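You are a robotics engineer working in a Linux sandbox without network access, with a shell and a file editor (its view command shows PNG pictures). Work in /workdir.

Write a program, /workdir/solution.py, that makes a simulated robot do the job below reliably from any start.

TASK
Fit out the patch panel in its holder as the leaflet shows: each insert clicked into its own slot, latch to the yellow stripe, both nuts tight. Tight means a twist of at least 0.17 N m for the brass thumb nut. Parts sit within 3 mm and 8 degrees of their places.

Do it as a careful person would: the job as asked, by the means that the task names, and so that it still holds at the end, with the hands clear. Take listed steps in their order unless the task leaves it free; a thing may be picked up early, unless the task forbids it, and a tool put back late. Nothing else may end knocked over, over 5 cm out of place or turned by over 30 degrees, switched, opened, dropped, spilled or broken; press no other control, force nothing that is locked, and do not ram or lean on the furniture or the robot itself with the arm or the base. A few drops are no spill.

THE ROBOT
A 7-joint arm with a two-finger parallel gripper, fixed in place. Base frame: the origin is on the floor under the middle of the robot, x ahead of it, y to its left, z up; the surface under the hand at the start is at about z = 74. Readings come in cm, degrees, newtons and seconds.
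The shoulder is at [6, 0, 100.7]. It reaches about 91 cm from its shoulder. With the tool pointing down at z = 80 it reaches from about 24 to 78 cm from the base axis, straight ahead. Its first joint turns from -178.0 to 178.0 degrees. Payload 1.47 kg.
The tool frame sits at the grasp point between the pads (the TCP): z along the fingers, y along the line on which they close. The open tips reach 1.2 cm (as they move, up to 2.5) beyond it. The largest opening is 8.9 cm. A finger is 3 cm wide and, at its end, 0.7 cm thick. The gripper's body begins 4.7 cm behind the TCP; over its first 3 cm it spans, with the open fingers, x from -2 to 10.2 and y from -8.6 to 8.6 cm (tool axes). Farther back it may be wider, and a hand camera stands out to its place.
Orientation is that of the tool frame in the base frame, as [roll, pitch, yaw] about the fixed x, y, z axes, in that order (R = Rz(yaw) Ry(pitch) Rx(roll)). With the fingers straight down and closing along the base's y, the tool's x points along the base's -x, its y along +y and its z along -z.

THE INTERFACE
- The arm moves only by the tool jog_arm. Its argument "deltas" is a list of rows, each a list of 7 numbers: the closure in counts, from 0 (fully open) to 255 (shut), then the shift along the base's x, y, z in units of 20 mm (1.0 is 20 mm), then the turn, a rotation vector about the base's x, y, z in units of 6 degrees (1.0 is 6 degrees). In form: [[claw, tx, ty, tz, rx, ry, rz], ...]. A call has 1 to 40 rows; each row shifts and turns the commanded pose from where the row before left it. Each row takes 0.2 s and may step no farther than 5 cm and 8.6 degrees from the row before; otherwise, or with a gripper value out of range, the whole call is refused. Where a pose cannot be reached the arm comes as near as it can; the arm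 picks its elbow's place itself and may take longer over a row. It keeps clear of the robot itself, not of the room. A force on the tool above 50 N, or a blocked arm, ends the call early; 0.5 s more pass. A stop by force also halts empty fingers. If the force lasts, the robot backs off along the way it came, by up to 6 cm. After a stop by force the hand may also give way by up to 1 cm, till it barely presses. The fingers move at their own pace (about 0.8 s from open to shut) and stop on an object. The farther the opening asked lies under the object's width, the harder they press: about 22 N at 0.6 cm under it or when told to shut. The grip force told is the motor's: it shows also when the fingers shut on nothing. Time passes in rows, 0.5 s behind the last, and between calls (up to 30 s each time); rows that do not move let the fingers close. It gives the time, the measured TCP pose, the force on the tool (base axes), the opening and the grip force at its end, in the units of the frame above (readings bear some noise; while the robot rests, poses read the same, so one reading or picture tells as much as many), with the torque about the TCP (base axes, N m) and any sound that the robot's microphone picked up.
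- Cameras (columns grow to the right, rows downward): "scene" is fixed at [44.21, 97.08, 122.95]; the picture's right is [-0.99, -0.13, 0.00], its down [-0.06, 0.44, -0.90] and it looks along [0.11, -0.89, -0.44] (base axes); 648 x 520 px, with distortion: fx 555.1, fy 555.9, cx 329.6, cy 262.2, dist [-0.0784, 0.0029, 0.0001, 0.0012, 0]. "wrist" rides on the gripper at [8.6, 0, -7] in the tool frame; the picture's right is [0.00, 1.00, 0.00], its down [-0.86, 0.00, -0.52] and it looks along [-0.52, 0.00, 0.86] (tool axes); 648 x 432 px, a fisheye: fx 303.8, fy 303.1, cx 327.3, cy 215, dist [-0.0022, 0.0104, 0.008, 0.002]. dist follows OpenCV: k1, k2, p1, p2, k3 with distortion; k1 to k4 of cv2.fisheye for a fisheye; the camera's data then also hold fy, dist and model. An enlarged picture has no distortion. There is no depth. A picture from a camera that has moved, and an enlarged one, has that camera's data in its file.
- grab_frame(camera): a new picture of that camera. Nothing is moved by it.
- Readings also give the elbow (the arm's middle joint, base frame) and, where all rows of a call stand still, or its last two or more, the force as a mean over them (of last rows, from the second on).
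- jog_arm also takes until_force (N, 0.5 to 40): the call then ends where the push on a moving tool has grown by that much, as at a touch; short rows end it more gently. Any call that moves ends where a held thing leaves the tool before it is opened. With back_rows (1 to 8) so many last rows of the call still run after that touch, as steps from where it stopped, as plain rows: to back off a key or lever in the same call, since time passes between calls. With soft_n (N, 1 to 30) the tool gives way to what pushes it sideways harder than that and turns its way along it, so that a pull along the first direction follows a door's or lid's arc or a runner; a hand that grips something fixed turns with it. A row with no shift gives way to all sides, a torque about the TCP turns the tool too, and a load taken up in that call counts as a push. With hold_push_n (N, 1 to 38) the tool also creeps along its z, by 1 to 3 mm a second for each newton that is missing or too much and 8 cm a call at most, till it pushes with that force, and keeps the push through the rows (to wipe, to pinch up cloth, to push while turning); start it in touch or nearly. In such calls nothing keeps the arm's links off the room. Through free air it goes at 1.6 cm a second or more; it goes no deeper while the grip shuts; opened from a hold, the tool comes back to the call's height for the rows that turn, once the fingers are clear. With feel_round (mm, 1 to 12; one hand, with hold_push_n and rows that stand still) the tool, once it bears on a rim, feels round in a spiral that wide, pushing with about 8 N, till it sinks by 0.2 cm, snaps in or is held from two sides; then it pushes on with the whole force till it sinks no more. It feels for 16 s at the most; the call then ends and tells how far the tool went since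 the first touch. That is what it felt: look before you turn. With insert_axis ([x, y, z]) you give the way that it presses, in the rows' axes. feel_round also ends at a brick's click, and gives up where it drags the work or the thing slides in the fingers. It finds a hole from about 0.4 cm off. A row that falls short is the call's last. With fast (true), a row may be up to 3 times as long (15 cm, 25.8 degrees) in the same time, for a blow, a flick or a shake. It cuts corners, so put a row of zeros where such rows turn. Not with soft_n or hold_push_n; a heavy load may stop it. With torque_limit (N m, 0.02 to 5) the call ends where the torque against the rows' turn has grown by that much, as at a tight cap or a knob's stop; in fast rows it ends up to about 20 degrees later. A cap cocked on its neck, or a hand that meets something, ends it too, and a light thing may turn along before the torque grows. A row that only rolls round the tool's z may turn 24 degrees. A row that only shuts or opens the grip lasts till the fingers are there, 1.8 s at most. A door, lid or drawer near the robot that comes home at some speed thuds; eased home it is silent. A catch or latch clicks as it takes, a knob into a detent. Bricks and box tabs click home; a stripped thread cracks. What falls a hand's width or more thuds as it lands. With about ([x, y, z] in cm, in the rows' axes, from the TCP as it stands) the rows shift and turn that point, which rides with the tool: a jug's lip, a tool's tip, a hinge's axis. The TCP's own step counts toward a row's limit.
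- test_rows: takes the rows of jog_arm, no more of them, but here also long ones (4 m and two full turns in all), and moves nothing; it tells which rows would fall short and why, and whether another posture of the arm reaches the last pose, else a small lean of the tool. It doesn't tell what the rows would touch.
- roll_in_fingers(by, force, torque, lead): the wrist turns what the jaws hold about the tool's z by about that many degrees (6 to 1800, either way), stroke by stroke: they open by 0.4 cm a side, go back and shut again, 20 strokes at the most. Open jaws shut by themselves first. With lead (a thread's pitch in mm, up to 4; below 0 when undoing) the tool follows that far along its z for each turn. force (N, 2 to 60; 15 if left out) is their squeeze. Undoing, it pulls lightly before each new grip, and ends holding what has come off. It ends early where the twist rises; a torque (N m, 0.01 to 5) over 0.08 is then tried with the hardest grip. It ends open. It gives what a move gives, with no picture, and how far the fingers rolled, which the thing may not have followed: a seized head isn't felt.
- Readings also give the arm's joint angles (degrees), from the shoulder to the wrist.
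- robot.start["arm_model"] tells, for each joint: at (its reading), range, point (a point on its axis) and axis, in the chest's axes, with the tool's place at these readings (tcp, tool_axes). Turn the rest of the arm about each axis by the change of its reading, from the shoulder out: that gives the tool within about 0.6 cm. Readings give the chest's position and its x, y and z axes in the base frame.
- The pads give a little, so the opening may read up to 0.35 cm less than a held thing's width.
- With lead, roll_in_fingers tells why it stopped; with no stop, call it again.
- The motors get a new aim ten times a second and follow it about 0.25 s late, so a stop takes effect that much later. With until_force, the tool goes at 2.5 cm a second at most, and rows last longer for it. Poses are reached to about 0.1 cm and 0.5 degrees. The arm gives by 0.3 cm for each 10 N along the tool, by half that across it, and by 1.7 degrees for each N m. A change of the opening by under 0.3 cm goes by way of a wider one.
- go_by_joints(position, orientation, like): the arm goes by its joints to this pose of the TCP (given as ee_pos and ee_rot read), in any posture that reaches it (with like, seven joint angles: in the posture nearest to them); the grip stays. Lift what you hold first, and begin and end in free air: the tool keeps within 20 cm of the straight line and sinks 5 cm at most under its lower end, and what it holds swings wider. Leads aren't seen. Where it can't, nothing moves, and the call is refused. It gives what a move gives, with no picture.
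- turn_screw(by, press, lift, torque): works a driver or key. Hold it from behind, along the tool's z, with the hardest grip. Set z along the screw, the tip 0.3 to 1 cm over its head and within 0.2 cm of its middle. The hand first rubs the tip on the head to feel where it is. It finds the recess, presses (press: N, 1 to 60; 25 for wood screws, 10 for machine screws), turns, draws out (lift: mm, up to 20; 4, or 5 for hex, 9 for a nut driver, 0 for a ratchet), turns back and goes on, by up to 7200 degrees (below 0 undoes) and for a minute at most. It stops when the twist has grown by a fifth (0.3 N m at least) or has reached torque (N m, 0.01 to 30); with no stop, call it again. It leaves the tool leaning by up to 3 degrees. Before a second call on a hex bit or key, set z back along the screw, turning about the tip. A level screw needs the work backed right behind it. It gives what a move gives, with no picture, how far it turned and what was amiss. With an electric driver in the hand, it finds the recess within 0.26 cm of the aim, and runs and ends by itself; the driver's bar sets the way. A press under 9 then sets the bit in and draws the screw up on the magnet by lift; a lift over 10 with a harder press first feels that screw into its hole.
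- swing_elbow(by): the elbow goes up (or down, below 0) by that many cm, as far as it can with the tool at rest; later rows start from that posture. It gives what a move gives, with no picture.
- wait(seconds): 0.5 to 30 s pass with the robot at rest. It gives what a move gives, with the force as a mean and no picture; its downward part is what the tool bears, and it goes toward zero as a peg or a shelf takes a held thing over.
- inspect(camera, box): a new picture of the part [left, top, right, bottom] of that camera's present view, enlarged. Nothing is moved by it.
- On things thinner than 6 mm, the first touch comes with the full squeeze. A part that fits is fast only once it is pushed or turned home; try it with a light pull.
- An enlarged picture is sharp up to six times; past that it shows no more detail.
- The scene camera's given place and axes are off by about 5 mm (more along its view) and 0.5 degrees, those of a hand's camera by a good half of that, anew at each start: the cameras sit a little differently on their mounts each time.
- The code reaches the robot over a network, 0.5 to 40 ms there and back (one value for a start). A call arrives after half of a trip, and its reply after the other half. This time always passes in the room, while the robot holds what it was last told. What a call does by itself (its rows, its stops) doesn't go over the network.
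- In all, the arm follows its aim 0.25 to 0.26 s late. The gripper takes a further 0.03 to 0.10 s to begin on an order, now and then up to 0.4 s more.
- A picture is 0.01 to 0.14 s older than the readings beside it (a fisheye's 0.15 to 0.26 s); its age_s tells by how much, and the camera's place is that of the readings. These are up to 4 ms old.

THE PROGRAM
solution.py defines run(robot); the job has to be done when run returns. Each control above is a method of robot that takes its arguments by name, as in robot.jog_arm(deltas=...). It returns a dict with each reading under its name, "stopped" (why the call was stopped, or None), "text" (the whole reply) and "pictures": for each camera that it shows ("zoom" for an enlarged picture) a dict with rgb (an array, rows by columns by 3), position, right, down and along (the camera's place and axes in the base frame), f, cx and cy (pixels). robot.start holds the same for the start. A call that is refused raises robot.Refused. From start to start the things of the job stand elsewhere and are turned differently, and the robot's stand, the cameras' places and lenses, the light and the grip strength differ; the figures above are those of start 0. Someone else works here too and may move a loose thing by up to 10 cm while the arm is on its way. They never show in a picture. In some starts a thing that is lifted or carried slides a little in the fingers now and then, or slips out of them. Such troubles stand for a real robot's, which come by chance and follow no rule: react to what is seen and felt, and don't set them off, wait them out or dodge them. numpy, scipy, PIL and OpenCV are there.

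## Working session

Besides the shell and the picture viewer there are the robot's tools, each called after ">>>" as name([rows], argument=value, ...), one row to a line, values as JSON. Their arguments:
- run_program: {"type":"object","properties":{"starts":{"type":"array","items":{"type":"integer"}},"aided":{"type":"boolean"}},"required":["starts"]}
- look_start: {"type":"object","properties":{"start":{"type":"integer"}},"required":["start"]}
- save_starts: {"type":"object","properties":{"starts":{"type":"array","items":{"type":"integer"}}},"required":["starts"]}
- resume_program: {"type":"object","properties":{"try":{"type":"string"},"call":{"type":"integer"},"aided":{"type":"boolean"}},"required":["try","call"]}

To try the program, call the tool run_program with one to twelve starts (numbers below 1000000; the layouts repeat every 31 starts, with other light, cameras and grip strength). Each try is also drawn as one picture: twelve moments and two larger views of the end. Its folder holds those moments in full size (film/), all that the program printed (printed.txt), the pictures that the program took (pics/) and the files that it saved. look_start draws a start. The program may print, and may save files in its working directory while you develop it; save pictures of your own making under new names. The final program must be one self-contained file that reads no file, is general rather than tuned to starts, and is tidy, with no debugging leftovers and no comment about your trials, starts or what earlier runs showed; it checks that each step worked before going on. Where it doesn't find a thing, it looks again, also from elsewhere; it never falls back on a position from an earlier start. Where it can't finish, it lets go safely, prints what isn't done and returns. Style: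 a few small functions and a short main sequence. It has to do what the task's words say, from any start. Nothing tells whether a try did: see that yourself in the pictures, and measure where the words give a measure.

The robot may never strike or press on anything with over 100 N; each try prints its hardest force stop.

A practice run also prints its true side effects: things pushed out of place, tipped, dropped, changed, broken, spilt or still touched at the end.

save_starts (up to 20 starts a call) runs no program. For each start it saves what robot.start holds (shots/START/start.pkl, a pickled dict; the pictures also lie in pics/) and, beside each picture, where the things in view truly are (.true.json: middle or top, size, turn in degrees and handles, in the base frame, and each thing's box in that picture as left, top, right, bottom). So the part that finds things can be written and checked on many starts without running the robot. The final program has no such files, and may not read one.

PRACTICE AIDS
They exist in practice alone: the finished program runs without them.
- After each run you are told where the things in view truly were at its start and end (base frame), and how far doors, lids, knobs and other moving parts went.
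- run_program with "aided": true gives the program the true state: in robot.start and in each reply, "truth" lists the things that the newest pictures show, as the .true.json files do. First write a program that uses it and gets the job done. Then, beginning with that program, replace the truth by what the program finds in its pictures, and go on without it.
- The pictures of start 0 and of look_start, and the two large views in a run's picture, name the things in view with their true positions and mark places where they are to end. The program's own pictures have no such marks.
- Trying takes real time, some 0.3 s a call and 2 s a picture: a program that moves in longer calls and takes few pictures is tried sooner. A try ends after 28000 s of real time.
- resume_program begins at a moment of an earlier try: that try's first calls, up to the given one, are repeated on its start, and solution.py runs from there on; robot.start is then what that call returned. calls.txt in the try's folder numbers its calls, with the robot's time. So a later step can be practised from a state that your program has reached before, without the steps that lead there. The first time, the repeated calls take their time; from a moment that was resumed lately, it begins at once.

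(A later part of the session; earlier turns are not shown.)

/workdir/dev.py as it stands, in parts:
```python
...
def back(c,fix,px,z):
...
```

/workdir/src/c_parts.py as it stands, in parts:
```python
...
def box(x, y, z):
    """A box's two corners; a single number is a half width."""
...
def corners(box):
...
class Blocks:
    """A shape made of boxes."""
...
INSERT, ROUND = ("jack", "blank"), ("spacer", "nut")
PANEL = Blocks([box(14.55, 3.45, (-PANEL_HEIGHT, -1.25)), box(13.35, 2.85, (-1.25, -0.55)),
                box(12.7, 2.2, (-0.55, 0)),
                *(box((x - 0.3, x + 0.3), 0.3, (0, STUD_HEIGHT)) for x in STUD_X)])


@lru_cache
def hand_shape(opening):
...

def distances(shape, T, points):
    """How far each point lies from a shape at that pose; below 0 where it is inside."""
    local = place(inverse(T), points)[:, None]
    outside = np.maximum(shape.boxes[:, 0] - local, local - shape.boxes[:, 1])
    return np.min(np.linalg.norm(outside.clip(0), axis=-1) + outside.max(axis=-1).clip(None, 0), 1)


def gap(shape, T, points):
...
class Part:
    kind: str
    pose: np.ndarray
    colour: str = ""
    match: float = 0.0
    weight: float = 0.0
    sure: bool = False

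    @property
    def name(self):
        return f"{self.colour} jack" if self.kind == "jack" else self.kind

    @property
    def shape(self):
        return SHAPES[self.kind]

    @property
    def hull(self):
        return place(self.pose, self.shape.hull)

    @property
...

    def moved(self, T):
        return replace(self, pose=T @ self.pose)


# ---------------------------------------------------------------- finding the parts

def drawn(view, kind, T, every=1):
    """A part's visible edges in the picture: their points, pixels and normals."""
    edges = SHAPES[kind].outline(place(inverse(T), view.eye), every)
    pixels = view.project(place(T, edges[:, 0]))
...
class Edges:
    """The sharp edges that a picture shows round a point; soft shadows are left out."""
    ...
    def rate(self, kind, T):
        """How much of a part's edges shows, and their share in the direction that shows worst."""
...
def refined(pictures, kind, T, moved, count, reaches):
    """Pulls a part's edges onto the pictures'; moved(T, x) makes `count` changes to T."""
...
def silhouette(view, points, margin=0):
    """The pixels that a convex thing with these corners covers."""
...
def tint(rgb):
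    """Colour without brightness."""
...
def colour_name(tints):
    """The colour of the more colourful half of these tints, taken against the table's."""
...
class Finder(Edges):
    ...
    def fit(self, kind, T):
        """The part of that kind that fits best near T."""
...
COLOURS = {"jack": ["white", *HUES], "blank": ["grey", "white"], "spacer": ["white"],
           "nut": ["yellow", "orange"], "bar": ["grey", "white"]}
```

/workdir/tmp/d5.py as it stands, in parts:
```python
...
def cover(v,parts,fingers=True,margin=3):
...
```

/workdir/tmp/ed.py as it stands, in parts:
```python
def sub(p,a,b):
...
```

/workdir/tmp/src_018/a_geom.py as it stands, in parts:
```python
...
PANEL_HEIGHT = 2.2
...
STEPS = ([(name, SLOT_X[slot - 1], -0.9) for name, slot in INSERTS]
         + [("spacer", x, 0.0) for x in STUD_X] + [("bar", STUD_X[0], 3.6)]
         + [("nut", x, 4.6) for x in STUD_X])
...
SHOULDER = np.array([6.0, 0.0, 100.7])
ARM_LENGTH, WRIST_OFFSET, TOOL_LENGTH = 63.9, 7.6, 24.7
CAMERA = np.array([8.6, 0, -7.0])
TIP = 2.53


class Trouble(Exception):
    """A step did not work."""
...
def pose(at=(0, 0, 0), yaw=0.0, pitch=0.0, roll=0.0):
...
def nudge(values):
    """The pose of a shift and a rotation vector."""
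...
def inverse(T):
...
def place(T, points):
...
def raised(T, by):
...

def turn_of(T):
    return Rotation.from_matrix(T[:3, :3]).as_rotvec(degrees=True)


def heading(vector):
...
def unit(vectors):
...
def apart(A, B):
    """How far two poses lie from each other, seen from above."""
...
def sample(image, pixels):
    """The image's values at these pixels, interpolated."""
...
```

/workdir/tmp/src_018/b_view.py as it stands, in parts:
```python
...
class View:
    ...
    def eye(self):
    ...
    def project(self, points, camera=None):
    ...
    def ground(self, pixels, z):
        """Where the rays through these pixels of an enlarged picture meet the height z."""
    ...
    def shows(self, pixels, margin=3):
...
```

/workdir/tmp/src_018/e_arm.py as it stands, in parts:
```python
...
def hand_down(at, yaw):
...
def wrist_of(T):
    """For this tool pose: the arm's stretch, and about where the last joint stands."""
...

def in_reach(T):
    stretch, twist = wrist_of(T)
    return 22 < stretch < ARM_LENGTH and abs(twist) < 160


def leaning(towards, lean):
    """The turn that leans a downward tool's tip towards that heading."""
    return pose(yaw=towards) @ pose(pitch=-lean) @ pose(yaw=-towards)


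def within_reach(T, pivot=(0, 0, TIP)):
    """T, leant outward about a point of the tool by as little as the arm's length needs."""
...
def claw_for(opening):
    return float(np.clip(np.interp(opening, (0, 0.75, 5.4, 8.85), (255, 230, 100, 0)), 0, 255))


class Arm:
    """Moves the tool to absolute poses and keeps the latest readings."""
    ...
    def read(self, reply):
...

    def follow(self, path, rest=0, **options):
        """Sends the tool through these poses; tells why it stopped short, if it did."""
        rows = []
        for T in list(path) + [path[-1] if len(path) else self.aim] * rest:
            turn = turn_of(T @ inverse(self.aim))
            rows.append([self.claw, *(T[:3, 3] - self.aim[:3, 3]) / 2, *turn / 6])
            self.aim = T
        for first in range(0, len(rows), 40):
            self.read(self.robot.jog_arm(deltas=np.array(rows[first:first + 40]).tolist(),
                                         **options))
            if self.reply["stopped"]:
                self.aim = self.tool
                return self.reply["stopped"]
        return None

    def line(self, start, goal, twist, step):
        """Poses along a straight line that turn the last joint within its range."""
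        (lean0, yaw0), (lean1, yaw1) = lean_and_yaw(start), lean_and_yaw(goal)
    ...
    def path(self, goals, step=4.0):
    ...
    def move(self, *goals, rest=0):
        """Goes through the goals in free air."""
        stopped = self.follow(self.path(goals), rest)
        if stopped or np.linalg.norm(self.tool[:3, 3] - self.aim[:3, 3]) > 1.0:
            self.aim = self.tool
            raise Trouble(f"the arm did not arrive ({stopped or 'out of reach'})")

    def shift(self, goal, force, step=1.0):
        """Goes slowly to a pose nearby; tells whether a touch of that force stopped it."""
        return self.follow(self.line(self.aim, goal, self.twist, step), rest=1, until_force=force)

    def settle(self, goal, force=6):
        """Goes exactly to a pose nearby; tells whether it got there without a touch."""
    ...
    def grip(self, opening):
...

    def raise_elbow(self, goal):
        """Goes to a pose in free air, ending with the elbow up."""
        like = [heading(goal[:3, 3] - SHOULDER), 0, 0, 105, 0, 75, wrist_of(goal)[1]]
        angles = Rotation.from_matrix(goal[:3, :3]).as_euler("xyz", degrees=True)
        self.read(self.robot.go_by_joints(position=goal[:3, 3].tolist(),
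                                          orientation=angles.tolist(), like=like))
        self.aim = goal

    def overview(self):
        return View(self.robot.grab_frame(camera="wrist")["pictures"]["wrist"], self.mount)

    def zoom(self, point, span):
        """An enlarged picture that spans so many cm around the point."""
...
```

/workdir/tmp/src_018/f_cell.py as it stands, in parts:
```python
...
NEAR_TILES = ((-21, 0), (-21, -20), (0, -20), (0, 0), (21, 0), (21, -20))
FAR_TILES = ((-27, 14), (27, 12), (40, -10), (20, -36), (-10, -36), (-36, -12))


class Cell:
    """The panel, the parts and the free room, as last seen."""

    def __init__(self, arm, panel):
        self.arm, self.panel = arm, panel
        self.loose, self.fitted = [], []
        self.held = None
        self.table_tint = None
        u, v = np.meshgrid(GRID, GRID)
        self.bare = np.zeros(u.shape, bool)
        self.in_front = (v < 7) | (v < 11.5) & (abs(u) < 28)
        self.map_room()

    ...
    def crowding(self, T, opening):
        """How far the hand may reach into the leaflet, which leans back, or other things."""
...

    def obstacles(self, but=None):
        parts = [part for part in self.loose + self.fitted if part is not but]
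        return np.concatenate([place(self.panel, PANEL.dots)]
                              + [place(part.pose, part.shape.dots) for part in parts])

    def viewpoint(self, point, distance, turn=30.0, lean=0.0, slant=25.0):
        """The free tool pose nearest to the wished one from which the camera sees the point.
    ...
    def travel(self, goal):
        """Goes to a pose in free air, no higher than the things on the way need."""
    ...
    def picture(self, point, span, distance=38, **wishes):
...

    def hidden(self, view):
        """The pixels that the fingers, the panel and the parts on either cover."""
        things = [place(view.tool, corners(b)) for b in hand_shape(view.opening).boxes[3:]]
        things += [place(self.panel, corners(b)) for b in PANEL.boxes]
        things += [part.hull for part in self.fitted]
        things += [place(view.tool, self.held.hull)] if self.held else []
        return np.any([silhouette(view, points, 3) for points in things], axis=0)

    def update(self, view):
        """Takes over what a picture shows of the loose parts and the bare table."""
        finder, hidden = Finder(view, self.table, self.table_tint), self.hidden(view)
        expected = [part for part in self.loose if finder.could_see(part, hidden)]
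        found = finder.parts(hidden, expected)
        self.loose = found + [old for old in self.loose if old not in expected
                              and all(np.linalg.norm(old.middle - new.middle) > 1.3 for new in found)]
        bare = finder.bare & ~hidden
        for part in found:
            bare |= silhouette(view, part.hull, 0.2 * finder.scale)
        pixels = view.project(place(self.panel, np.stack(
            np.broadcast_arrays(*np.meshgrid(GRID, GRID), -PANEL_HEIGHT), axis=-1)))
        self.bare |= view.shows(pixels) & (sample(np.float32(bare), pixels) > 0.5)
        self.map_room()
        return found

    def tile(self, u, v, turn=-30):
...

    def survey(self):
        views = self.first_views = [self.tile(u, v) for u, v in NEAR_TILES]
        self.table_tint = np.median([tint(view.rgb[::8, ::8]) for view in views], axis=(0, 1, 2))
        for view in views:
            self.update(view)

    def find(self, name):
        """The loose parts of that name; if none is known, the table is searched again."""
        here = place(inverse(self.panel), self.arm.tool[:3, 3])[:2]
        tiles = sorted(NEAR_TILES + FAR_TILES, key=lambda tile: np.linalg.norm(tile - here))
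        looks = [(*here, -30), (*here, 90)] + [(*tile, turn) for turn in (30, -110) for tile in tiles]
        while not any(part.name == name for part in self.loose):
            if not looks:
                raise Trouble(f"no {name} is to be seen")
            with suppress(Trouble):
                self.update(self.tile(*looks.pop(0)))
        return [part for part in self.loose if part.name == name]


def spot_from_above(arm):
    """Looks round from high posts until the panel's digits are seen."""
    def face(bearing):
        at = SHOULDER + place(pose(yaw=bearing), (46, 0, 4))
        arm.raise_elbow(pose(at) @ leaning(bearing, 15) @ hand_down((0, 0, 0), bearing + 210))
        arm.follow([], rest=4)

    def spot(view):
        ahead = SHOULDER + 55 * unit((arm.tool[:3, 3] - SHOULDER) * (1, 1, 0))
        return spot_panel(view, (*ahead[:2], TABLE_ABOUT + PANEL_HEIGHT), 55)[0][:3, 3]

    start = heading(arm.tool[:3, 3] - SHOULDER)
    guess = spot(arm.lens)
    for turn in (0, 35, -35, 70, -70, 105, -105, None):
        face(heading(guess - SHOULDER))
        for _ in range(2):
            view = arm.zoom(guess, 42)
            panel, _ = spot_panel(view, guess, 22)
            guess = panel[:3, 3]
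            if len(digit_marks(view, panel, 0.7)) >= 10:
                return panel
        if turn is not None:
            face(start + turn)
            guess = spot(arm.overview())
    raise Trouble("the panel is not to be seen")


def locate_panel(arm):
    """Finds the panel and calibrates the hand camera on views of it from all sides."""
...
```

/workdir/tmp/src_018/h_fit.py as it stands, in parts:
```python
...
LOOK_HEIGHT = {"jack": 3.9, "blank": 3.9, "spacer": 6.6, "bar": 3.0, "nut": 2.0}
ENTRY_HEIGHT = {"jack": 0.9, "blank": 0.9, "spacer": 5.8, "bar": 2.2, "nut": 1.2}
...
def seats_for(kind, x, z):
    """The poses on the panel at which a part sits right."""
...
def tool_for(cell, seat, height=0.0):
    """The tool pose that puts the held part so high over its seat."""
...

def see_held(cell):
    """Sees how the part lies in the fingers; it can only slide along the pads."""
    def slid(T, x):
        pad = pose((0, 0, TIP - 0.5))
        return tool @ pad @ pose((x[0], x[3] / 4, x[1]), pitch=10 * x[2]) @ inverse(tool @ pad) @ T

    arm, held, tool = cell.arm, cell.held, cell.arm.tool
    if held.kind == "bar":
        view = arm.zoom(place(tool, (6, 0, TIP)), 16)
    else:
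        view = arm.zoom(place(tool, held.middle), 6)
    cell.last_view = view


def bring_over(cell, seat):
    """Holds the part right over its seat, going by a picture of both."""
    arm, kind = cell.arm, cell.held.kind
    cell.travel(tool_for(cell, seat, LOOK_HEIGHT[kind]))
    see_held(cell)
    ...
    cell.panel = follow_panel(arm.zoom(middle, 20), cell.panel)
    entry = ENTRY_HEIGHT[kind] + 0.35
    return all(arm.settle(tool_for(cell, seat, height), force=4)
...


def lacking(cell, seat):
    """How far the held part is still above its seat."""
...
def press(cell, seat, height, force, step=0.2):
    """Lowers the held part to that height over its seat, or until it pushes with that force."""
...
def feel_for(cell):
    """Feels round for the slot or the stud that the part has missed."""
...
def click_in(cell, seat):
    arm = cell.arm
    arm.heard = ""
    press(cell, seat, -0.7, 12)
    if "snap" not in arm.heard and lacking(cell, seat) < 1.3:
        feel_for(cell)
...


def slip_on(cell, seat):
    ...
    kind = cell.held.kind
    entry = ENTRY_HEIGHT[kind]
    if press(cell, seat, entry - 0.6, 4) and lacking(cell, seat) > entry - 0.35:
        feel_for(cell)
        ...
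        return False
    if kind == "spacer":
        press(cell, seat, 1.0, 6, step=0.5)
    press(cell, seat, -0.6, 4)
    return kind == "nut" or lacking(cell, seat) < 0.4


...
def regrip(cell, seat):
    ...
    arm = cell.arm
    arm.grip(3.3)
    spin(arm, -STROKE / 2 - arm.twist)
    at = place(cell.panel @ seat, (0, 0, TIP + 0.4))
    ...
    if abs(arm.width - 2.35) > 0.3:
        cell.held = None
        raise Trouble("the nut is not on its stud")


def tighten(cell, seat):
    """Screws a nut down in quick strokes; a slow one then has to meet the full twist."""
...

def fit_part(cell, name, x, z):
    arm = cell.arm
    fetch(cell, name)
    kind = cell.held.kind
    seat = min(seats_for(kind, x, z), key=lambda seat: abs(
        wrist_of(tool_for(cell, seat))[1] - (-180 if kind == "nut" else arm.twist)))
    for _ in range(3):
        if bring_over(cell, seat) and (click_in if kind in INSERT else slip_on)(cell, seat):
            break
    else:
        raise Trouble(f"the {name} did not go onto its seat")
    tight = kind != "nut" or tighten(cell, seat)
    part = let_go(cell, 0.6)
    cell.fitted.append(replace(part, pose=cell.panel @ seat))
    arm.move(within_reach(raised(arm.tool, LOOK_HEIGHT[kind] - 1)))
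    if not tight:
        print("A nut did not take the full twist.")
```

```bash
cd /workdir && python - <<'E'
exec(open('tmp/ed.py').read())
# ---- shapes
between('c_parts.py','@lru_cache','def distances','''HAND = Blocks([box(5, 5, (-30, -15)), box(2.6, 5.2, (-15, -4.2)),
               box((2.6, 10.8), 1.5, (-10.5, -6.2)), box((-5.7, -2.6), 2.5, (-12, -8))])


def finger_boxes(opening):
    tip = np.interp(opening, (2.3, 3.7, 5.4, 8.9), (TIP, 2.46, 2.23, 1.24))
    return [box(x, np.sort(side * np.add((0, thick), opening / 2)), (tip - high, tip - low))
            for x, thick, low, high in ((1.5, 0.7, 0, 4.2), (0.85, 1.45, 0.95, 4.2),
                                        (1.5, 3, 4.2, 6.5), (1.5, 5, 5.8, 9)) for side in (1, -1)]


@lru_cache
def hand_shape(opening):
    """The wrist, the hand with its camera, and the fingers, in the tool's frame."""
    return Blocks([*HAND.boxes, *finger_boxes(opening)])


''')
sub('c_parts.py','''STUD_X)])


HAND''','''STUD_X)])
HAND''')
sub('c_parts.py','''    def moved(self, T):
        return replace(self, pose=T @ self.pose)
''','''    def moved(self, T):
        return replace(self, pose=T @ self.pose)

    def facing(self, direction):
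        """The normal of the part's side that looks most nearly in that direction."""
        along = direction @ self.pose[:3, :3]
        keep = (1, 1, 0) if self.kind in ROUND else abs(along) == abs(along).max()
        return self.pose[:3, :3] @ unit(along * keep)
''')
# ---- arm
between('e_arm.py','def in_reach','def leaning','''def in_reach(T):
    """Whether the arm gets there; a bent arm that points the tool outward has its wrist low."""
    stretch, twist = wrist_of(T)
    outward = T[:2, 2] @ unit(T[:2, 3] - SHOULDER[:2])
    return max(22, 75 * outward) < stretch < ARM_LENGTH and abs(twist) < 160


''')
sub('e_arm.py','''                                         **options))
            if self.reply["stopped"]:
                self.aim = self.tool
                return self.reply["stopped"]
''','''                                         **options))
            if self.reply["stopped"]:
                self.aim = self.tool
            if self.claw == SHUT and not self.holding:
                raise Trouble("the fingers are empty")
            if self.reply["stopped"]:
                return self.reply["stopped"]
''')
sub('e_arm.py','''    def follow(self''','''    @property
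    def holding(self):
        return self.claw == SHUT and self.width > 0.5

    def follow(self''')
sub('e_arm.py','''np.clip(np.interp(opening, (0, 0.75, 5.4, 8.85), (255, 230, 100, 0)), 0, 255))''','''np.interp(opening, (0, 0.75, 5.4, 8.85), (SHUT, 230, 100, 0)))''')
sub('a_geom.py','TIP = 2.53\n','TIP = 2.53\nSHUT = 255\n')
between('e_arm.py','''        stopped = self.follow(self.path(goals), rest)''','    def shift','''        for waypoints in (goals, goals[-1:]):
            stopped = self.follow(self.path(waypoints), rest)
            miss = inverse(self.aim) @ self.tool
            if not stopped and np.linalg.norm(np.r_[miss[:3, 3], turn_of(miss) / 5]) < 0.9:
                return
            self.aim = self.tool
            if stopped:
                break
        raise Trouble(f"the arm did not arrive ({stopped or 'out of reach'})")

''')
between('e_arm.py','    def raise_elbow','    def overview','''    def face(self, bearing, by_joints_only=False):
        """Goes to a high post that looks out on that bearing, with the elbow up."""
        at = SHOULDER + place(pose(yaw=bearing), (46, 0, 4))
        goal = pose(at) @ leaning(bearing, 15) @ hand_down((0, 0, 0), bearing + 210)
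        if not by_joints_only:
            self.move(within_reach(raised(self.aim, max(at[2] - 10 - self.aim[2, 3], 0))), goal)
        angles = Rotation.from_matrix(goal[:3, :3]).as_euler("xyz", degrees=True)
        like = [bearing, 0, 0, 105, 0, 75, wrist_of(goal)[1]]
        self.read(self.robot.go_by_joints(position=at.tolist(), orientation=angles.tolist(),
                                          like=like))
        self.aim = goal
        self.follow([], rest=4)

''')
# ---- cell
between('f_cell.py','    def face(bearing):','    def spot(view)','')
sub('f_cell.py','        face(heading(guess - SHOULDER))','        arm.face(heading(guess - SHOULDER), by_joints_only=True)')
sub('f_cell.py','            face(start + turn)','            arm.face(start + turn, by_joints_only=True)')
sub('f_cell.py','FAR_TILES = ((-27, 14), (27, 12), (40, -10), (20, -36), (-10, -36), (-36, -12))','FAR_TILES = ((42, -10), (27, 12), (-27, 12))')
sub('f_cell.py','        self.held = None\n        self.table_tint = None','        self.held = self.stray = None\n        self.first_views, self.first_parts, self.table_tint = [], [], None')
between('f_cell.py','    def hidden(self','    def update','''    def hidden(self, view):
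        """The pixels that the fingers, the panel and the parts on it cover."""
        panel = [silhouette(view, place(self.panel, corners(block)), 3) for block in PANEL.boxes]
        return np.any(panel, axis=0) | covered(view, self.fitted)

''')
sub('f_cell.py','''

class Cell:''','''

def covered(view, parts):
    """The pixels that the fingers and these parts cover."""
    fingers = [place(view.tool, corners(block)) for block in finger_boxes(view.opening)]
    things = fingers + [part.hull for part in parts]
    return np.any([silhouette(view, points, 3) for points in things], axis=0)


class Cell:''')
between('f_cell.py','    def survey(self)','def spot_from_above','''    def survey(self):
        """Finds the parts; the pictures are kept, to tell later where something has changed."""
        views = [self.tile(u, v) for u, v in NEAR_TILES]
        self.table_tint = np.median([tint(view.rgb[::8, ::8]) for view in views], axis=(0, 1, 2))
        for view in views:
            self.update(view)
        for u, v in FAR_TILES:
            with suppress(Trouble):
                views.append(self.tile(u, v))
        self.first_views, self.first_parts = views, list(self.loose)

    def find(self, name):
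        """The standing parts of that name; if none is known, the table is searched again."""
        here = place(inverse(self.panel), self.arm.tool[:3, 3])[:2]
        tiles = sorted(NEAR_TILES + FAR_TILES, key=lambda tile: np.linalg.norm(tile - here))
        for look in [(*here, -30), (*here, 90)] + [(*tile, 40) for tile in tiles]:
            if not any(part.name == name for part in self.loose):
                with suppress(Trouble):
                    self.update(self.tile(*look))
        return [part for part in self.loose if part.name == name]


''')
sub('f_cell.py','''    def obstacles(self, but=None):
        parts = [part for part in self.loose + self.fitted if part is not but]
''','''    def obstacles(self, but=None):
        parts = [part for part in self.loose + self.fitted if part is not but]
''')
E
cat > src/g_pick.py <<'E'
# ---------------------------------------------------------------- picking up and setting down

# For fitting a part: the fingertips' height on it, and the span of its y between the pads.
GRIPS = {"jack": (1.4, -1.05, 1.22), "blank": (1.35, -0.6, 0.6), "spacer": (2.0, -0.7, 0.7),
         "nut": (0.22, -1.2, 1.2), "bar": (0.22, -0.7, 0.7)}
# From this tilt a part that is let go still settles upright.
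SETTLES = {"jack": 15, "blank": 24, "spacer": 12, "nut": 22, "bar": 25}
LEANS = np.arange(-36, 61, 6)
SPARE = 0.9
DETOUR = 8


@dataclass
class Grasp:
    """A tool pose, the width that it closes on, what speaks against it and the part's top."""
    pose: np.ndarray
    width: float
    cost: float = 0.0
    top: float = 0.0
    fits: bool = False

    @property
    def opening(self):
        return round(self.width + SPARE, 1)


def leant_hand(at, yaw, lean):
    """The tool's pose with its fingertips at that point, leant away from its camera."""
    return pose(at, yaw, -lean) @ hand_down((0, 0, TIP), 0)


def fitting_grasps(part):
    """The upright grasps with which a part can go straight to its seat."""
    height, low, high = GRIPS[part.kind]
    if part.kind == "bar":
        ways = [(8.8, 180), (13.8, 0)]
    else:
        ways = [(0, yaw) for yaw in range(0, 360, 15 if part.kind in ROUND else 180)]
    return [Grasp(part.pose @ leant_hand((x, (low + high) / 2, height), yaw, 0), high - low,
                  top=part.hull[:, 2].max(), fits=True) for x, yaw in ways]


def resting_lean(held):
    """The hand's lean that stands the held part up, or else lays it flat, and how far it fails."""
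    down = np.array([np.sin(np.radians(-LEANS)), 0 * LEANS, np.cos(np.radians(LEANS))])
    tips = TIP * down[2] + 1.5 * abs(down[0])
    hand = np.maximum(tips + 0.15, (HAND.hull @ down).max(axis=0) + 1.4)
    tilts = np.degrees(np.arccos(np.clip(-held.pose[:3, 2] @ down, -1, 1)))
    faults = np.where(tilts < SETTLES[held.kind], tilts, 100 + abs(tilts - 90))
    faults[(held.hull @ down).max(axis=0) < hand] = 999
    return LEANS[faults.argmin()], faults.min()


def moving_grasps(part):
    """Grasps that serve to take a part elsewhere and stand it up, however it lies."""
    grasps, middle, top = [], part.middle, part.hull[:, 2].max()
    level = 2 if part.kind in ROUND else abs(part.pose[2, :2]).argmin()
    for yaw, lean in product(heading(part.pose[:3, level]) + np.arange(0, 360, 15), LEANS):
        T = leant_hand(middle, yaw, lean)
        askew = np.degrees(np.arccos(min(part.facing(T[:3, 1]) @ T[:3, 1], 1)))
        x, y, z = place(inverse(T), place(part.pose, part.shape.edges[:, 0])).T
        for shift, depth in product((-1, -0.5, 0, 0.5, 1), np.arange(-1.2, 1.3, 0.3)):
            between = (abs(x - shift) < 1.5) & (z < TIP + depth)
            firm = (abs(x - shift) < 1.2) & (z < TIP + depth - 0.5)
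            if firm.any() and np.ptp(y[between]) < min(np.ptp(y[firm]) + 0.7, 4):
                low, high = y[between].min(), y[between].max()
                tool = T.copy()
                tool[:3, 3] = place(T, (shift, (low + high) / 2, depth))
                fault = resting_lean(part.moved(inverse(tool)))[1]
                cost = abs(lean) / 25 + askew / 4 + fault / 8 + abs(shift) + 2 * max(0.3 - depth, 0)
                grasps.append(Grasp(tool, high - low, DETOUR + cost, top))
    return grasps


def hover_for(cell, grasp):
    lowest = place(grasp.pose, hand_shape(grasp.opening).hull)[:, 2].min()
    return raised(grasp.pose, max(cell.table + 4.3, grasp.top + 0.7) - lowest)


def grasp_cost(cell, grasp, obstacles):
    """Small where the hand has room all round, infinite where it cannot go."""
    T, hand = grasp.pose, hand_shape(grasp.opening)
    if (place(T, hand.hull)[:, 2].min() < cell.table + 0.14
            or place(T, HAND.hull)[:, 2].min() < cell.table + 1.39
            or not (in_reach(T) and in_reach(hover_for(cell, grasp)))):
        return np.inf
    room = gap(hand, T, obstacles[np.linalg.norm(obstacles - place(T, (0, 0, -7)), axis=1) < 18])
    if room < 0.2:
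        return np.inf
    twist = wrist_of(T)[1]
    return (grasp.cost + 20 * cell.crowding(T, grasp.opening) + 4 * max(1.2 - room, 0)
            + max(abs(twist) - 130, 0) / 15 + abs(twist - wrist_of(cell.arm.tool)[1]) / 150)


def best_grasp(cell, grasps, obstacles):
    """The best of these grasps, with its whole cost."""
    best = Grasp(np.eye(4), 0, np.inf)
    for grasp in sorted(grasps, key=lambda grasp: grasp.cost):
        cost = grasp_cost(cell, grasp, obstacles) if grasp.cost < best.cost else np.inf
        if cost < best.cost:
            best = replace(grasp, cost=cost)
    return best


def plan(cell, part, rather=None):
    """The best grasp of a standing part; one like the grasp `rather` is preferred."""
    def best_of(grasps):
        for grasp in grasps if rather else ():
            grasp.cost += 2 * (np.linalg.norm(turn_of(inverse(rather.pose) @ grasp.pose)) > 20)
        return best_grasp(cell, grasps, cell.obstacles(but=part))

    best = best_of(fitting_grasps(part))
    return best if best.cost < DETOUR else best_of(fitting_grasps(part) + moving_grasps(part))


def look_closely(cell, part, grasp):
    """Hovers over a part and sees it anew; gives None if it no longer stands there."""
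    cell.arm.grip(grasp.opening)
    cell.travel(hover_for(cell, grasp))
    if part.kind == "bar":
        view = cell.arm.zoom(place(cell.arm.tool, (5, 0, 6)), 24)
    else:
        view = cell.arm.zoom(part.middle, 10)
    seen = [new for new in cell.update(view) if new.name == part.name]
    cell.loose = [other for other in cell.loose if other is not part]
    return min(seen, key=lambda new: np.linalg.norm(new.middle - part.middle), default=None)


def close_on(cell, part, grasp):
    """Goes down round a part, shuts the fingers and checks what they hold."""
    arm = cell.arm
    if not (arm.settle(raised(hover_for(cell, grasp), -0.4)) and arm.settle(grasp.pose, force=5)):
        raise Trouble(f"the fingers touched something beside the {part.name}")
    arm.grip(0)
    least, most = (grasp.width - 0.4, grasp.width + 0.15) if grasp.fits else (0.8, grasp.width + 0.4)
    if not least < arm.width < most:
        arm.grip(grasp.opening)
        raise Trouble(f"the fingers did not close on the {part.name}")
    held = part.moved(inverse(grasp.pose))
    if not grasp.fits:
        squaring = np.degrees(np.cross(held.facing(np.array([0, 1, 0])), (0, 1, 0)))
        held = held.moved(nudge([*held.middle * (1, 0, 1), *squaring]) @ pose(-held.middle))
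    elif part.kind in ROUND:
        held.pose[:3, :3] = hand_down((0, 0, 0), 0)[:3, :3]
    cell.held = held.moved(pose(place(inverse(arm.tool), grasp.pose[:3, 3]) * (1, 0, 1)))
    cell.loose = [other for other in cell.loose if other is not part]


def let_go(cell, spare=SPARE):
    """Opens the fingers; gives the part where it was left."""
    arm = cell.arm
    part, cell.held = cell.held.moved(arm.tool), None
    arm.grip(arm.width + spare)
    return part


def place_to_rest(cell):
    """The tool pose that rests the held part on a free spot, from which it can be taken again."""
    arm, held, obstacles = cell.arm, cell.held, cell.obstacles()
    lean, options = resting_lean(held)[0], []
    for u, v, yaw in product(range(-27, 28, 3), range(-27, -5, 3), range(0, 360, 45)):
        spot = place(cell.panel, (u, v, -PANEL_HEIGHT))
        T = leant_hand((0, 0, 0), heading(cell.panel[:3, 0]) + yaw, lean)
        part = held.moved(T)
        T = pose(spot - (*part.middle[:2], part.hull[:, 2].min())) @ T
        part = held.moved(T)
        room = gap(part.shape, part.pose, obstacles)
        if room > 2.2 and 35 < apart(part.pose, pose(SHOULDER)) < 67:
            cost = apart(T, arm.tool) / 10 + max(4 - room, 0)
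            if part.tilt > SETTLES[part.kind]:
                again = leant_hand(spot + (0, 0, 1), heading(part.pose[:3, 2]), -30)
                cost += min(grasp_cost(cell, Grasp(again, 2.4), obstacles), 30)
            else:
                cost += min(grasp_cost(cell, grasp, obstacles) for grasp in fitting_grasps(
                    replace(part, pose=upright(part.pose)))[:2]) / 2
            options.append(Grasp(T, arm.width, cost, part.hull[:, 2].max()))
    return best_grasp(cell, options, obstacles)


def set_down(cell):
    """Rests the held part on the table in front of the panel; gives it where it was left."""
    arm, held = cell.arm, cell.held
    rest = place_to_rest(cell)
    if rest.cost == np.inf:
        raise Trouble(f"there is no room to set down the {held.name}")
    cell.travel(within_reach(raised(rest.pose, 4.3)))
    if not arm.settle(raised(rest.pose, 0.9), force=4) and arm.tool[2, 3] > rest.pose[2, 3] + 1.6:
        raise Trouble(f"something is in the way of the {held.name}")
    arm.shift(raised(rest.pose, -0.7), 2.5, step=0.1)
    part = let_go(cell)
    arm.move(within_reach(raised(arm.tool, 4)))
    return part


def fetch(cell, name):
    """Takes up a standing part of that name; one that is hard to get at is first moved."""
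    arm, looked_round, doubts, missed = cell.arm, False, 0, []
    part = None
    for _ in range(14):
        if not part:
            parts = cell.find(name) if len(missed) < 2 else []
            if not parts:
                colour, _, kind = name.rpartition(" ")
                cell.stray = missed[0] if missed else Part(kind, cell.panel, colour)
                raise Trouble(f"no {name} is seen standing on the table")
            part, grasp = min(((part, plan(cell, part)) for part in parts),
                              key=lambda pair: pair[1].cost - 10 * pair[0].match)
        if grasp.cost > 14 and not looked_round:
            cell.update(cell.tile(*place(inverse(cell.panel), part.middle)[:2] + (0, 4)))
            part, looked_round = None, True
            continue
        if grasp.cost == np.inf:
            raise Trouble(f"the {name} cannot be reached")
        before, part = part, look_closely(cell, part, grasp)
        if not part:
            missed.append(before)
            continue
        grasp = plan(cell, part, rather=grasp)
        change = inverse(hover_for(cell, grasp)) @ arm.tool
        if np.linalg.norm(change[:3, 3]) > 1.5 or np.linalg.norm(turn_of(change)) > 25:
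            continue
        if grasp.fits and part.kind in INSERT and not part.sure and doubts < 3:
            doubts += 1
            continue
        close_on(cell, part, grasp)
        if grasp.fits:
            return
        part = set_down(cell)
        cell.loose.append(replace(part, pose=upright(part.pose, cell.table)))
        part = None
    raise Trouble(f"the {name} could not be taken up")


E
python - <<'E'
exec(open('/workdir/tmp/ed.py').read())
sub('a_geom.py','def turn_of','''def upright(T, z=None):
    """T without its tilt, and at that height if one is given."""
    return pose((*T[:2, 3], T[2, 3] if z is None else z), heading(T[:3, 0]))


def turn_of''')
between('h_fit.py','def see_held','def bring_over','')
sub('h_fit.py','    see_held(cell)\n','')
sub('h_fit.py','going by a picture of both','going by a new picture of the panel')
sub('h_fit.py','ENTRY_HEIGHT[kind] + 0.35','ENTRY_HEIGHT[kind] + 0.5')
sub('h_fit.py','''    arm.heard = ""
    press(cell, seat, -0.7, 12)''','''    press(cell, seat, -0.7, 12)''')
between('h_fit.py','''    if press(cell, seat, entry - 0.6, 4)''','''    if kind == "spacer":''','''    if press(cell, seat, entry - 0.6, 4) and lacking(cell, seat) > entry - 0.2:
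        feel_for(cell)
    if lacking(cell, seat) > entry - 0.15:
        return False
''')
sub('h_fit.py','lacking(cell, seat) < 0.4','lacking(cell, seat) < 0.6')
sub('h_fit.py','''        cell.held = None
        raise Trouble("the nut is not on its stud")''','''        arm.grip(3.3)
        raise Trouble("the nut is not on its stud")''')
between('h_fit.py','def fit_part',None,'''def fit_part(cell, name, x, z):
    """Fits a part from the table, or the one that is already held in the mouth of its seat."""
    arm, entered = cell.arm, cell.held
    if not entered:
        fetch(cell, name)
    kind = cell.held.kind
    seat = min(seats_for(kind, x, z), key=lambda seat: abs(
        wrist_of(tool_for(cell, seat))[1] - (-180 if kind == "nut" else arm.twist)))
    seat_it = click_in if kind in INSERT else slip_on
    if not (entered and seat_it(cell, seat)
            or any(bring_over(cell, seat) and seat_it(cell, seat) for _ in range(3))):
        raise Trouble(f"the {name} did not go onto its seat")
    tight = kind != "nut" or tighten(cell, seat)
    part = let_go(cell, 0.6)
    cell.fitted.append(replace(part, pose=cell.panel @ seat))
    arm.move(within_reach(raised(arm.tool, LOOK_HEIGHT[kind] - 1)))
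    return tight


''')
E
cat > src/i_lost.py <<'E'
# ---------------------------------------------------------------- parts that have fallen

HEIGHTS = np.array([1.2, 3.2, 5.4, 7.8])


def attitudes(kind):
    """Orientations that cover all the ways in which that kind of part can lie."""
    if kind == "bar":
        return [pose(yaw=yaw, pitch=pitch, roll=roll) for yaw, pitch, roll
                in product(range(0, 360, 8), (-20, -10, 0, 10, 20), (-45, 0, 45, 90))]
    count, spins = (400, [0]) if kind in ROUND else (170, range(0, 180, 15))
    tilts = np.degrees(np.arccos(np.linspace(-1, 1, count)))
    return [pose(yaw=137.5 * k, pitch=tilt) @ pose(yaw=spin)
            for k, tilt in enumerate(tilts) for spin in spins]


def tumbled(T, x):
    """T shifted and turned in its own axes (x[3:] in tens of degrees)."""
    return T @ nudge(x * (1, 1, 1, 10, 10, 10))


def borne(cell, spot):
    """The offsets round a spot at which a part's middle would rest on something."""
    offsets = 0.22 * np.array(list(product(range(-6, 7), range(-6, 7), range(-5, 6))))
    things = [(PANEL, cell.panel)] + [(part.shape, part.pose) for part in cell.loose + cell.fitted]
    clear = np.min([distances(*thing, spot + offsets) for thing in things], axis=0)
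    return offsets[abs(np.minimum(clear, spot[2] + offsets[:, 2] - cell.table) - 1.15) < 0.75]


def fit_freely(cell, pictures, kind, spots, guesses):
    """The part, of any tilt, that fits all pictures best near one of the spots or guesses."""
    middle = np.array([0, 0, 0.5]) if kind == "bar" else Part(kind, np.eye(4)).middle
    found, fits = [], []
    for spot in spots:
        offsets = borne(cell, spot)
        for turn in attitudes(kind):
            T = pose(spot) @ turn @ pose(-middle)
            scores = sum(edges.scores(kind, T, offsets) for edges in pictures)
            found.append((scores.max(), pose(offsets[scores.argmax()]) @ T))
    for T in guesses + [T for _, T in sorted(found, key=lambda fit: -fit[0])[:40]]:
        T = refined(pictures, kind, T, tumbled, 6, (0.25, 0.2, 0.15, 0.1, 0.07))
        weights, matches = np.transpose([edges.rate(kind, T) for edges in pictures])
        fits.append(Part(kind, T, match=np.median(matches), weight=weights.sum()))
    return max(fits, key=lambda part: part.weight * (part.match > 0.37))


def examine(cell, spots, seats):
    """Looks at the lowest of some spots from all sides; gives the stray part if it is at one."""
    kind, views = cell.stray.kind, []
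    spots = [spot for spot in spots if len(borne(cell, spot)) > 150] or spots[:1]
    point = np.mean(spots, axis=0)
    for turn, slant in ((25, 25), (105, 12), (180, 25), (-70, 18)):
        with suppress(Trouble):
            span, distance = (28, 28) if kind == "bar" else (13, 21)
            views.append(cell.picture(point, span, distance, turn=turn, slant=slant))
    if len(views) < 2:
        return None
    under = [part for part in cell.loose + cell.fitted if part.kind != "bar"]
    pictures = [Edges(view, point, covered(view, under)) for view in views]
    guesses = [raised(cell.panel @ seat, height) for seat in seats for height in (0.1, 0.6)]
    part = fit_freely(cell, pictures, kind, spots, guesses)
    part.colour = colour_name(np.concatenate([
        tint(edges.view.rgb[silhouette(edges.view, part.hull) & (edges.open > 0)])
        for edges in pictures]) - cell.table_tint)
    if kind in ("spacer", "bar") and part.tilt > 90:
        part.pose = part.pose @ pose((0, 0, part.shape.hull[:, 2].max()), roll=180)
    right = part.match > 0.37 and part.name == cell.stray.name and part.colour in COLOURS[kind]
    return part if right else None


def changes(cell, before):
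    """Takes a first picture again; gives the pixels round which it shows new edges."""
    arm, point = cell.arm, before.subject[0]
    cell.travel(before.tool)
    arm.grip(before.opening)
    view = arm.zoom(*before.subject)
    new = Edges(view, point, covered(view, cell.loose + cell.fitted))
    old = Edges(before, point, covered(before, cell.first_parts))
    pixels = np.dstack(np.meshgrid(*map(np.arange, view.rgb.shape[1::-1])))
    then = before.project(view.ground(pixels, cell.table + 1))
    olds = [cv2.dilate(sample(layer, then), np.ones((3, 3))) for layer in old.maps + 0.4 * old.open]
    fresh = (new.maps + 0.4 * new.open - 1.5 * np.array(olds)).clip(0) * before.shows(then)
    fresh = np.sort([cv2.GaussianBlur(layer, (0, 0), 0.6 * new.scale) for layer in fresh], axis=0)
    fresh, found = fresh[:9].mean(axis=0), []
    while fresh.max() > 0.06 and len(found) < 3:
        pixel = pixels.reshape(-1, 2)[fresh.argmax()]
        for _ in range(1 if cell.stray.kind == "bar" else 4):
            near = np.linalg.norm(pixels - pixel, axis=-1) < 2.6 * new.scale
            pixel = np.average(pixels[near], axis=0, weights=(fresh[near] - 0.03).clip(1e-6))
        fresh[near] = 0
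        found.append([view.ground(pixel, cell.table + height) for height in HEIGHTS])
    return found


def track_down(cell, seats):
    """Finds the stray part: under where it was last, or else where the table has changed."""
    last = cell.stray.pose[:3, 3] if cell.stray.kind == "bar" else cell.stray.middle
    part = examine(cell, [np.r_[last[:2], cell.table + height] for height in HEIGHTS], seats)
    for before in sorted(cell.first_views, key=lambda view: np.linalg.norm(view.subject[0] - last)):
        for spots in [] if part else changes(cell, before):
            part = part or examine(cell, spots, seats)
    if not part:
        raise Trouble(f"the {cell.stray.name} is nowhere to be seen")
    return part


def grip_in_seat(cell, part, seats):
    """Grips a part that has fallen into the mouth of its seat; tells whether it is there."""
    for seat in seats:
        x, y, z = place(inverse(cell.panel @ seat), part.middle) - Part(part.kind, np.eye(4)).middle
        along = abs((cell.panel @ seat)[:3, 0] @ part.pose[:3, 0]) > 0.96 or part.kind in ROUND
        if along and np.hypot(x, y) < 0.55 and z < ENTRY_HEIGHT[part.kind] - 0.3 and part.tilt < 25:
            part = replace(part, pose=raised(cell.panel @ seat, max(z, 0)))
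            grasps = [replace(grasp, pose=within_reach(grasp.pose), width=grasp.width + 0.8)
                      for grasp in fitting_grasps(part)]
            take(cell, part, grasps)
            return True
    return False


def take(cell, part, grasps):
    grasp = best_grasp(cell, grasps, cell.obstacles())
    if grasp.cost == np.inf:
        raise Trouble(f"the {part.name} cannot be reached")
    cell.arm.grip(grasp.opening)
    cell.travel(raised(hover_for(cell, grasp), 2))
    close_on(cell, part, grasp)


def retrieve(cell, seats):
    """Stands the stray part up on the table, unless it has fallen right into its seat."""
    for _ in range(6):
        part = cell.stray = track_down(cell, seats)
        standing = part.tilt < 8 and part.hull[:, 2].min() < cell.table + 0.3
        if standing:
            cell.loose.append(replace(part, pose=upright(part.pose, cell.table)))
        if standing or grip_in_seat(cell, part, seats):
            cell.stray = None
            return
        take(cell, part, moving_grasps(part))
        cell.stray = set_down(cell)
        cell.arm.face(heading(cell.stray.middle - SHOULDER))
    raise Trouble(f"the {cell.stray.name} could not be stood up")


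E
cat > src/z_main.py <<'E'
# ---------------------------------------------------------------- the job

def free_hand(cell):
    """Sets down what the hand holds, notes a part that has left it, and draws back."""
    arm = cell.arm
    if cell.held:
        cell.stray = set_down(cell) if arm.holding else let_go(cell)
    elif arm.claw == SHUT:
        arm.grip(arm.width + SPARE)
    arm.move(within_reach(raised(arm.aim, max(cell.table + 13 - arm.aim[2, 3], 0))))


def persist(cell, name, x, z):
    """Fits one part; after a mishap it sets things right and tries again."""
    cell.arm.heard = ""
    for attempt in range(6):
        try:
            if attempt:
                free_hand(cell)
            if cell.stray:
                retrieve(cell, seats_for(name.split()[-1], x, z))
            return fit_part(cell, name, x, z)
        except Trouble as trouble:
            print(f"{name}: {trouble}")
    free_hand(cell)
    return False


def run(robot):
    arm, steps = Arm(robot), list(STEPS)
    try:
        cell = locate_panel(arm)
        cell.survey()
        while steps and persist(cell, *steps[0]):
            steps.pop(0)
        cell.travel(cell.viewpoint(cell.panel[:3, 3], 34))
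    except Trouble as trouble:
        print(f"Stopped: {trouble}.")
    if steps:
        print(f"Not done: {', '.join(name for name, _, _ in steps)}.")
E
./build.sh final
```

```text
1557 solution.py
```

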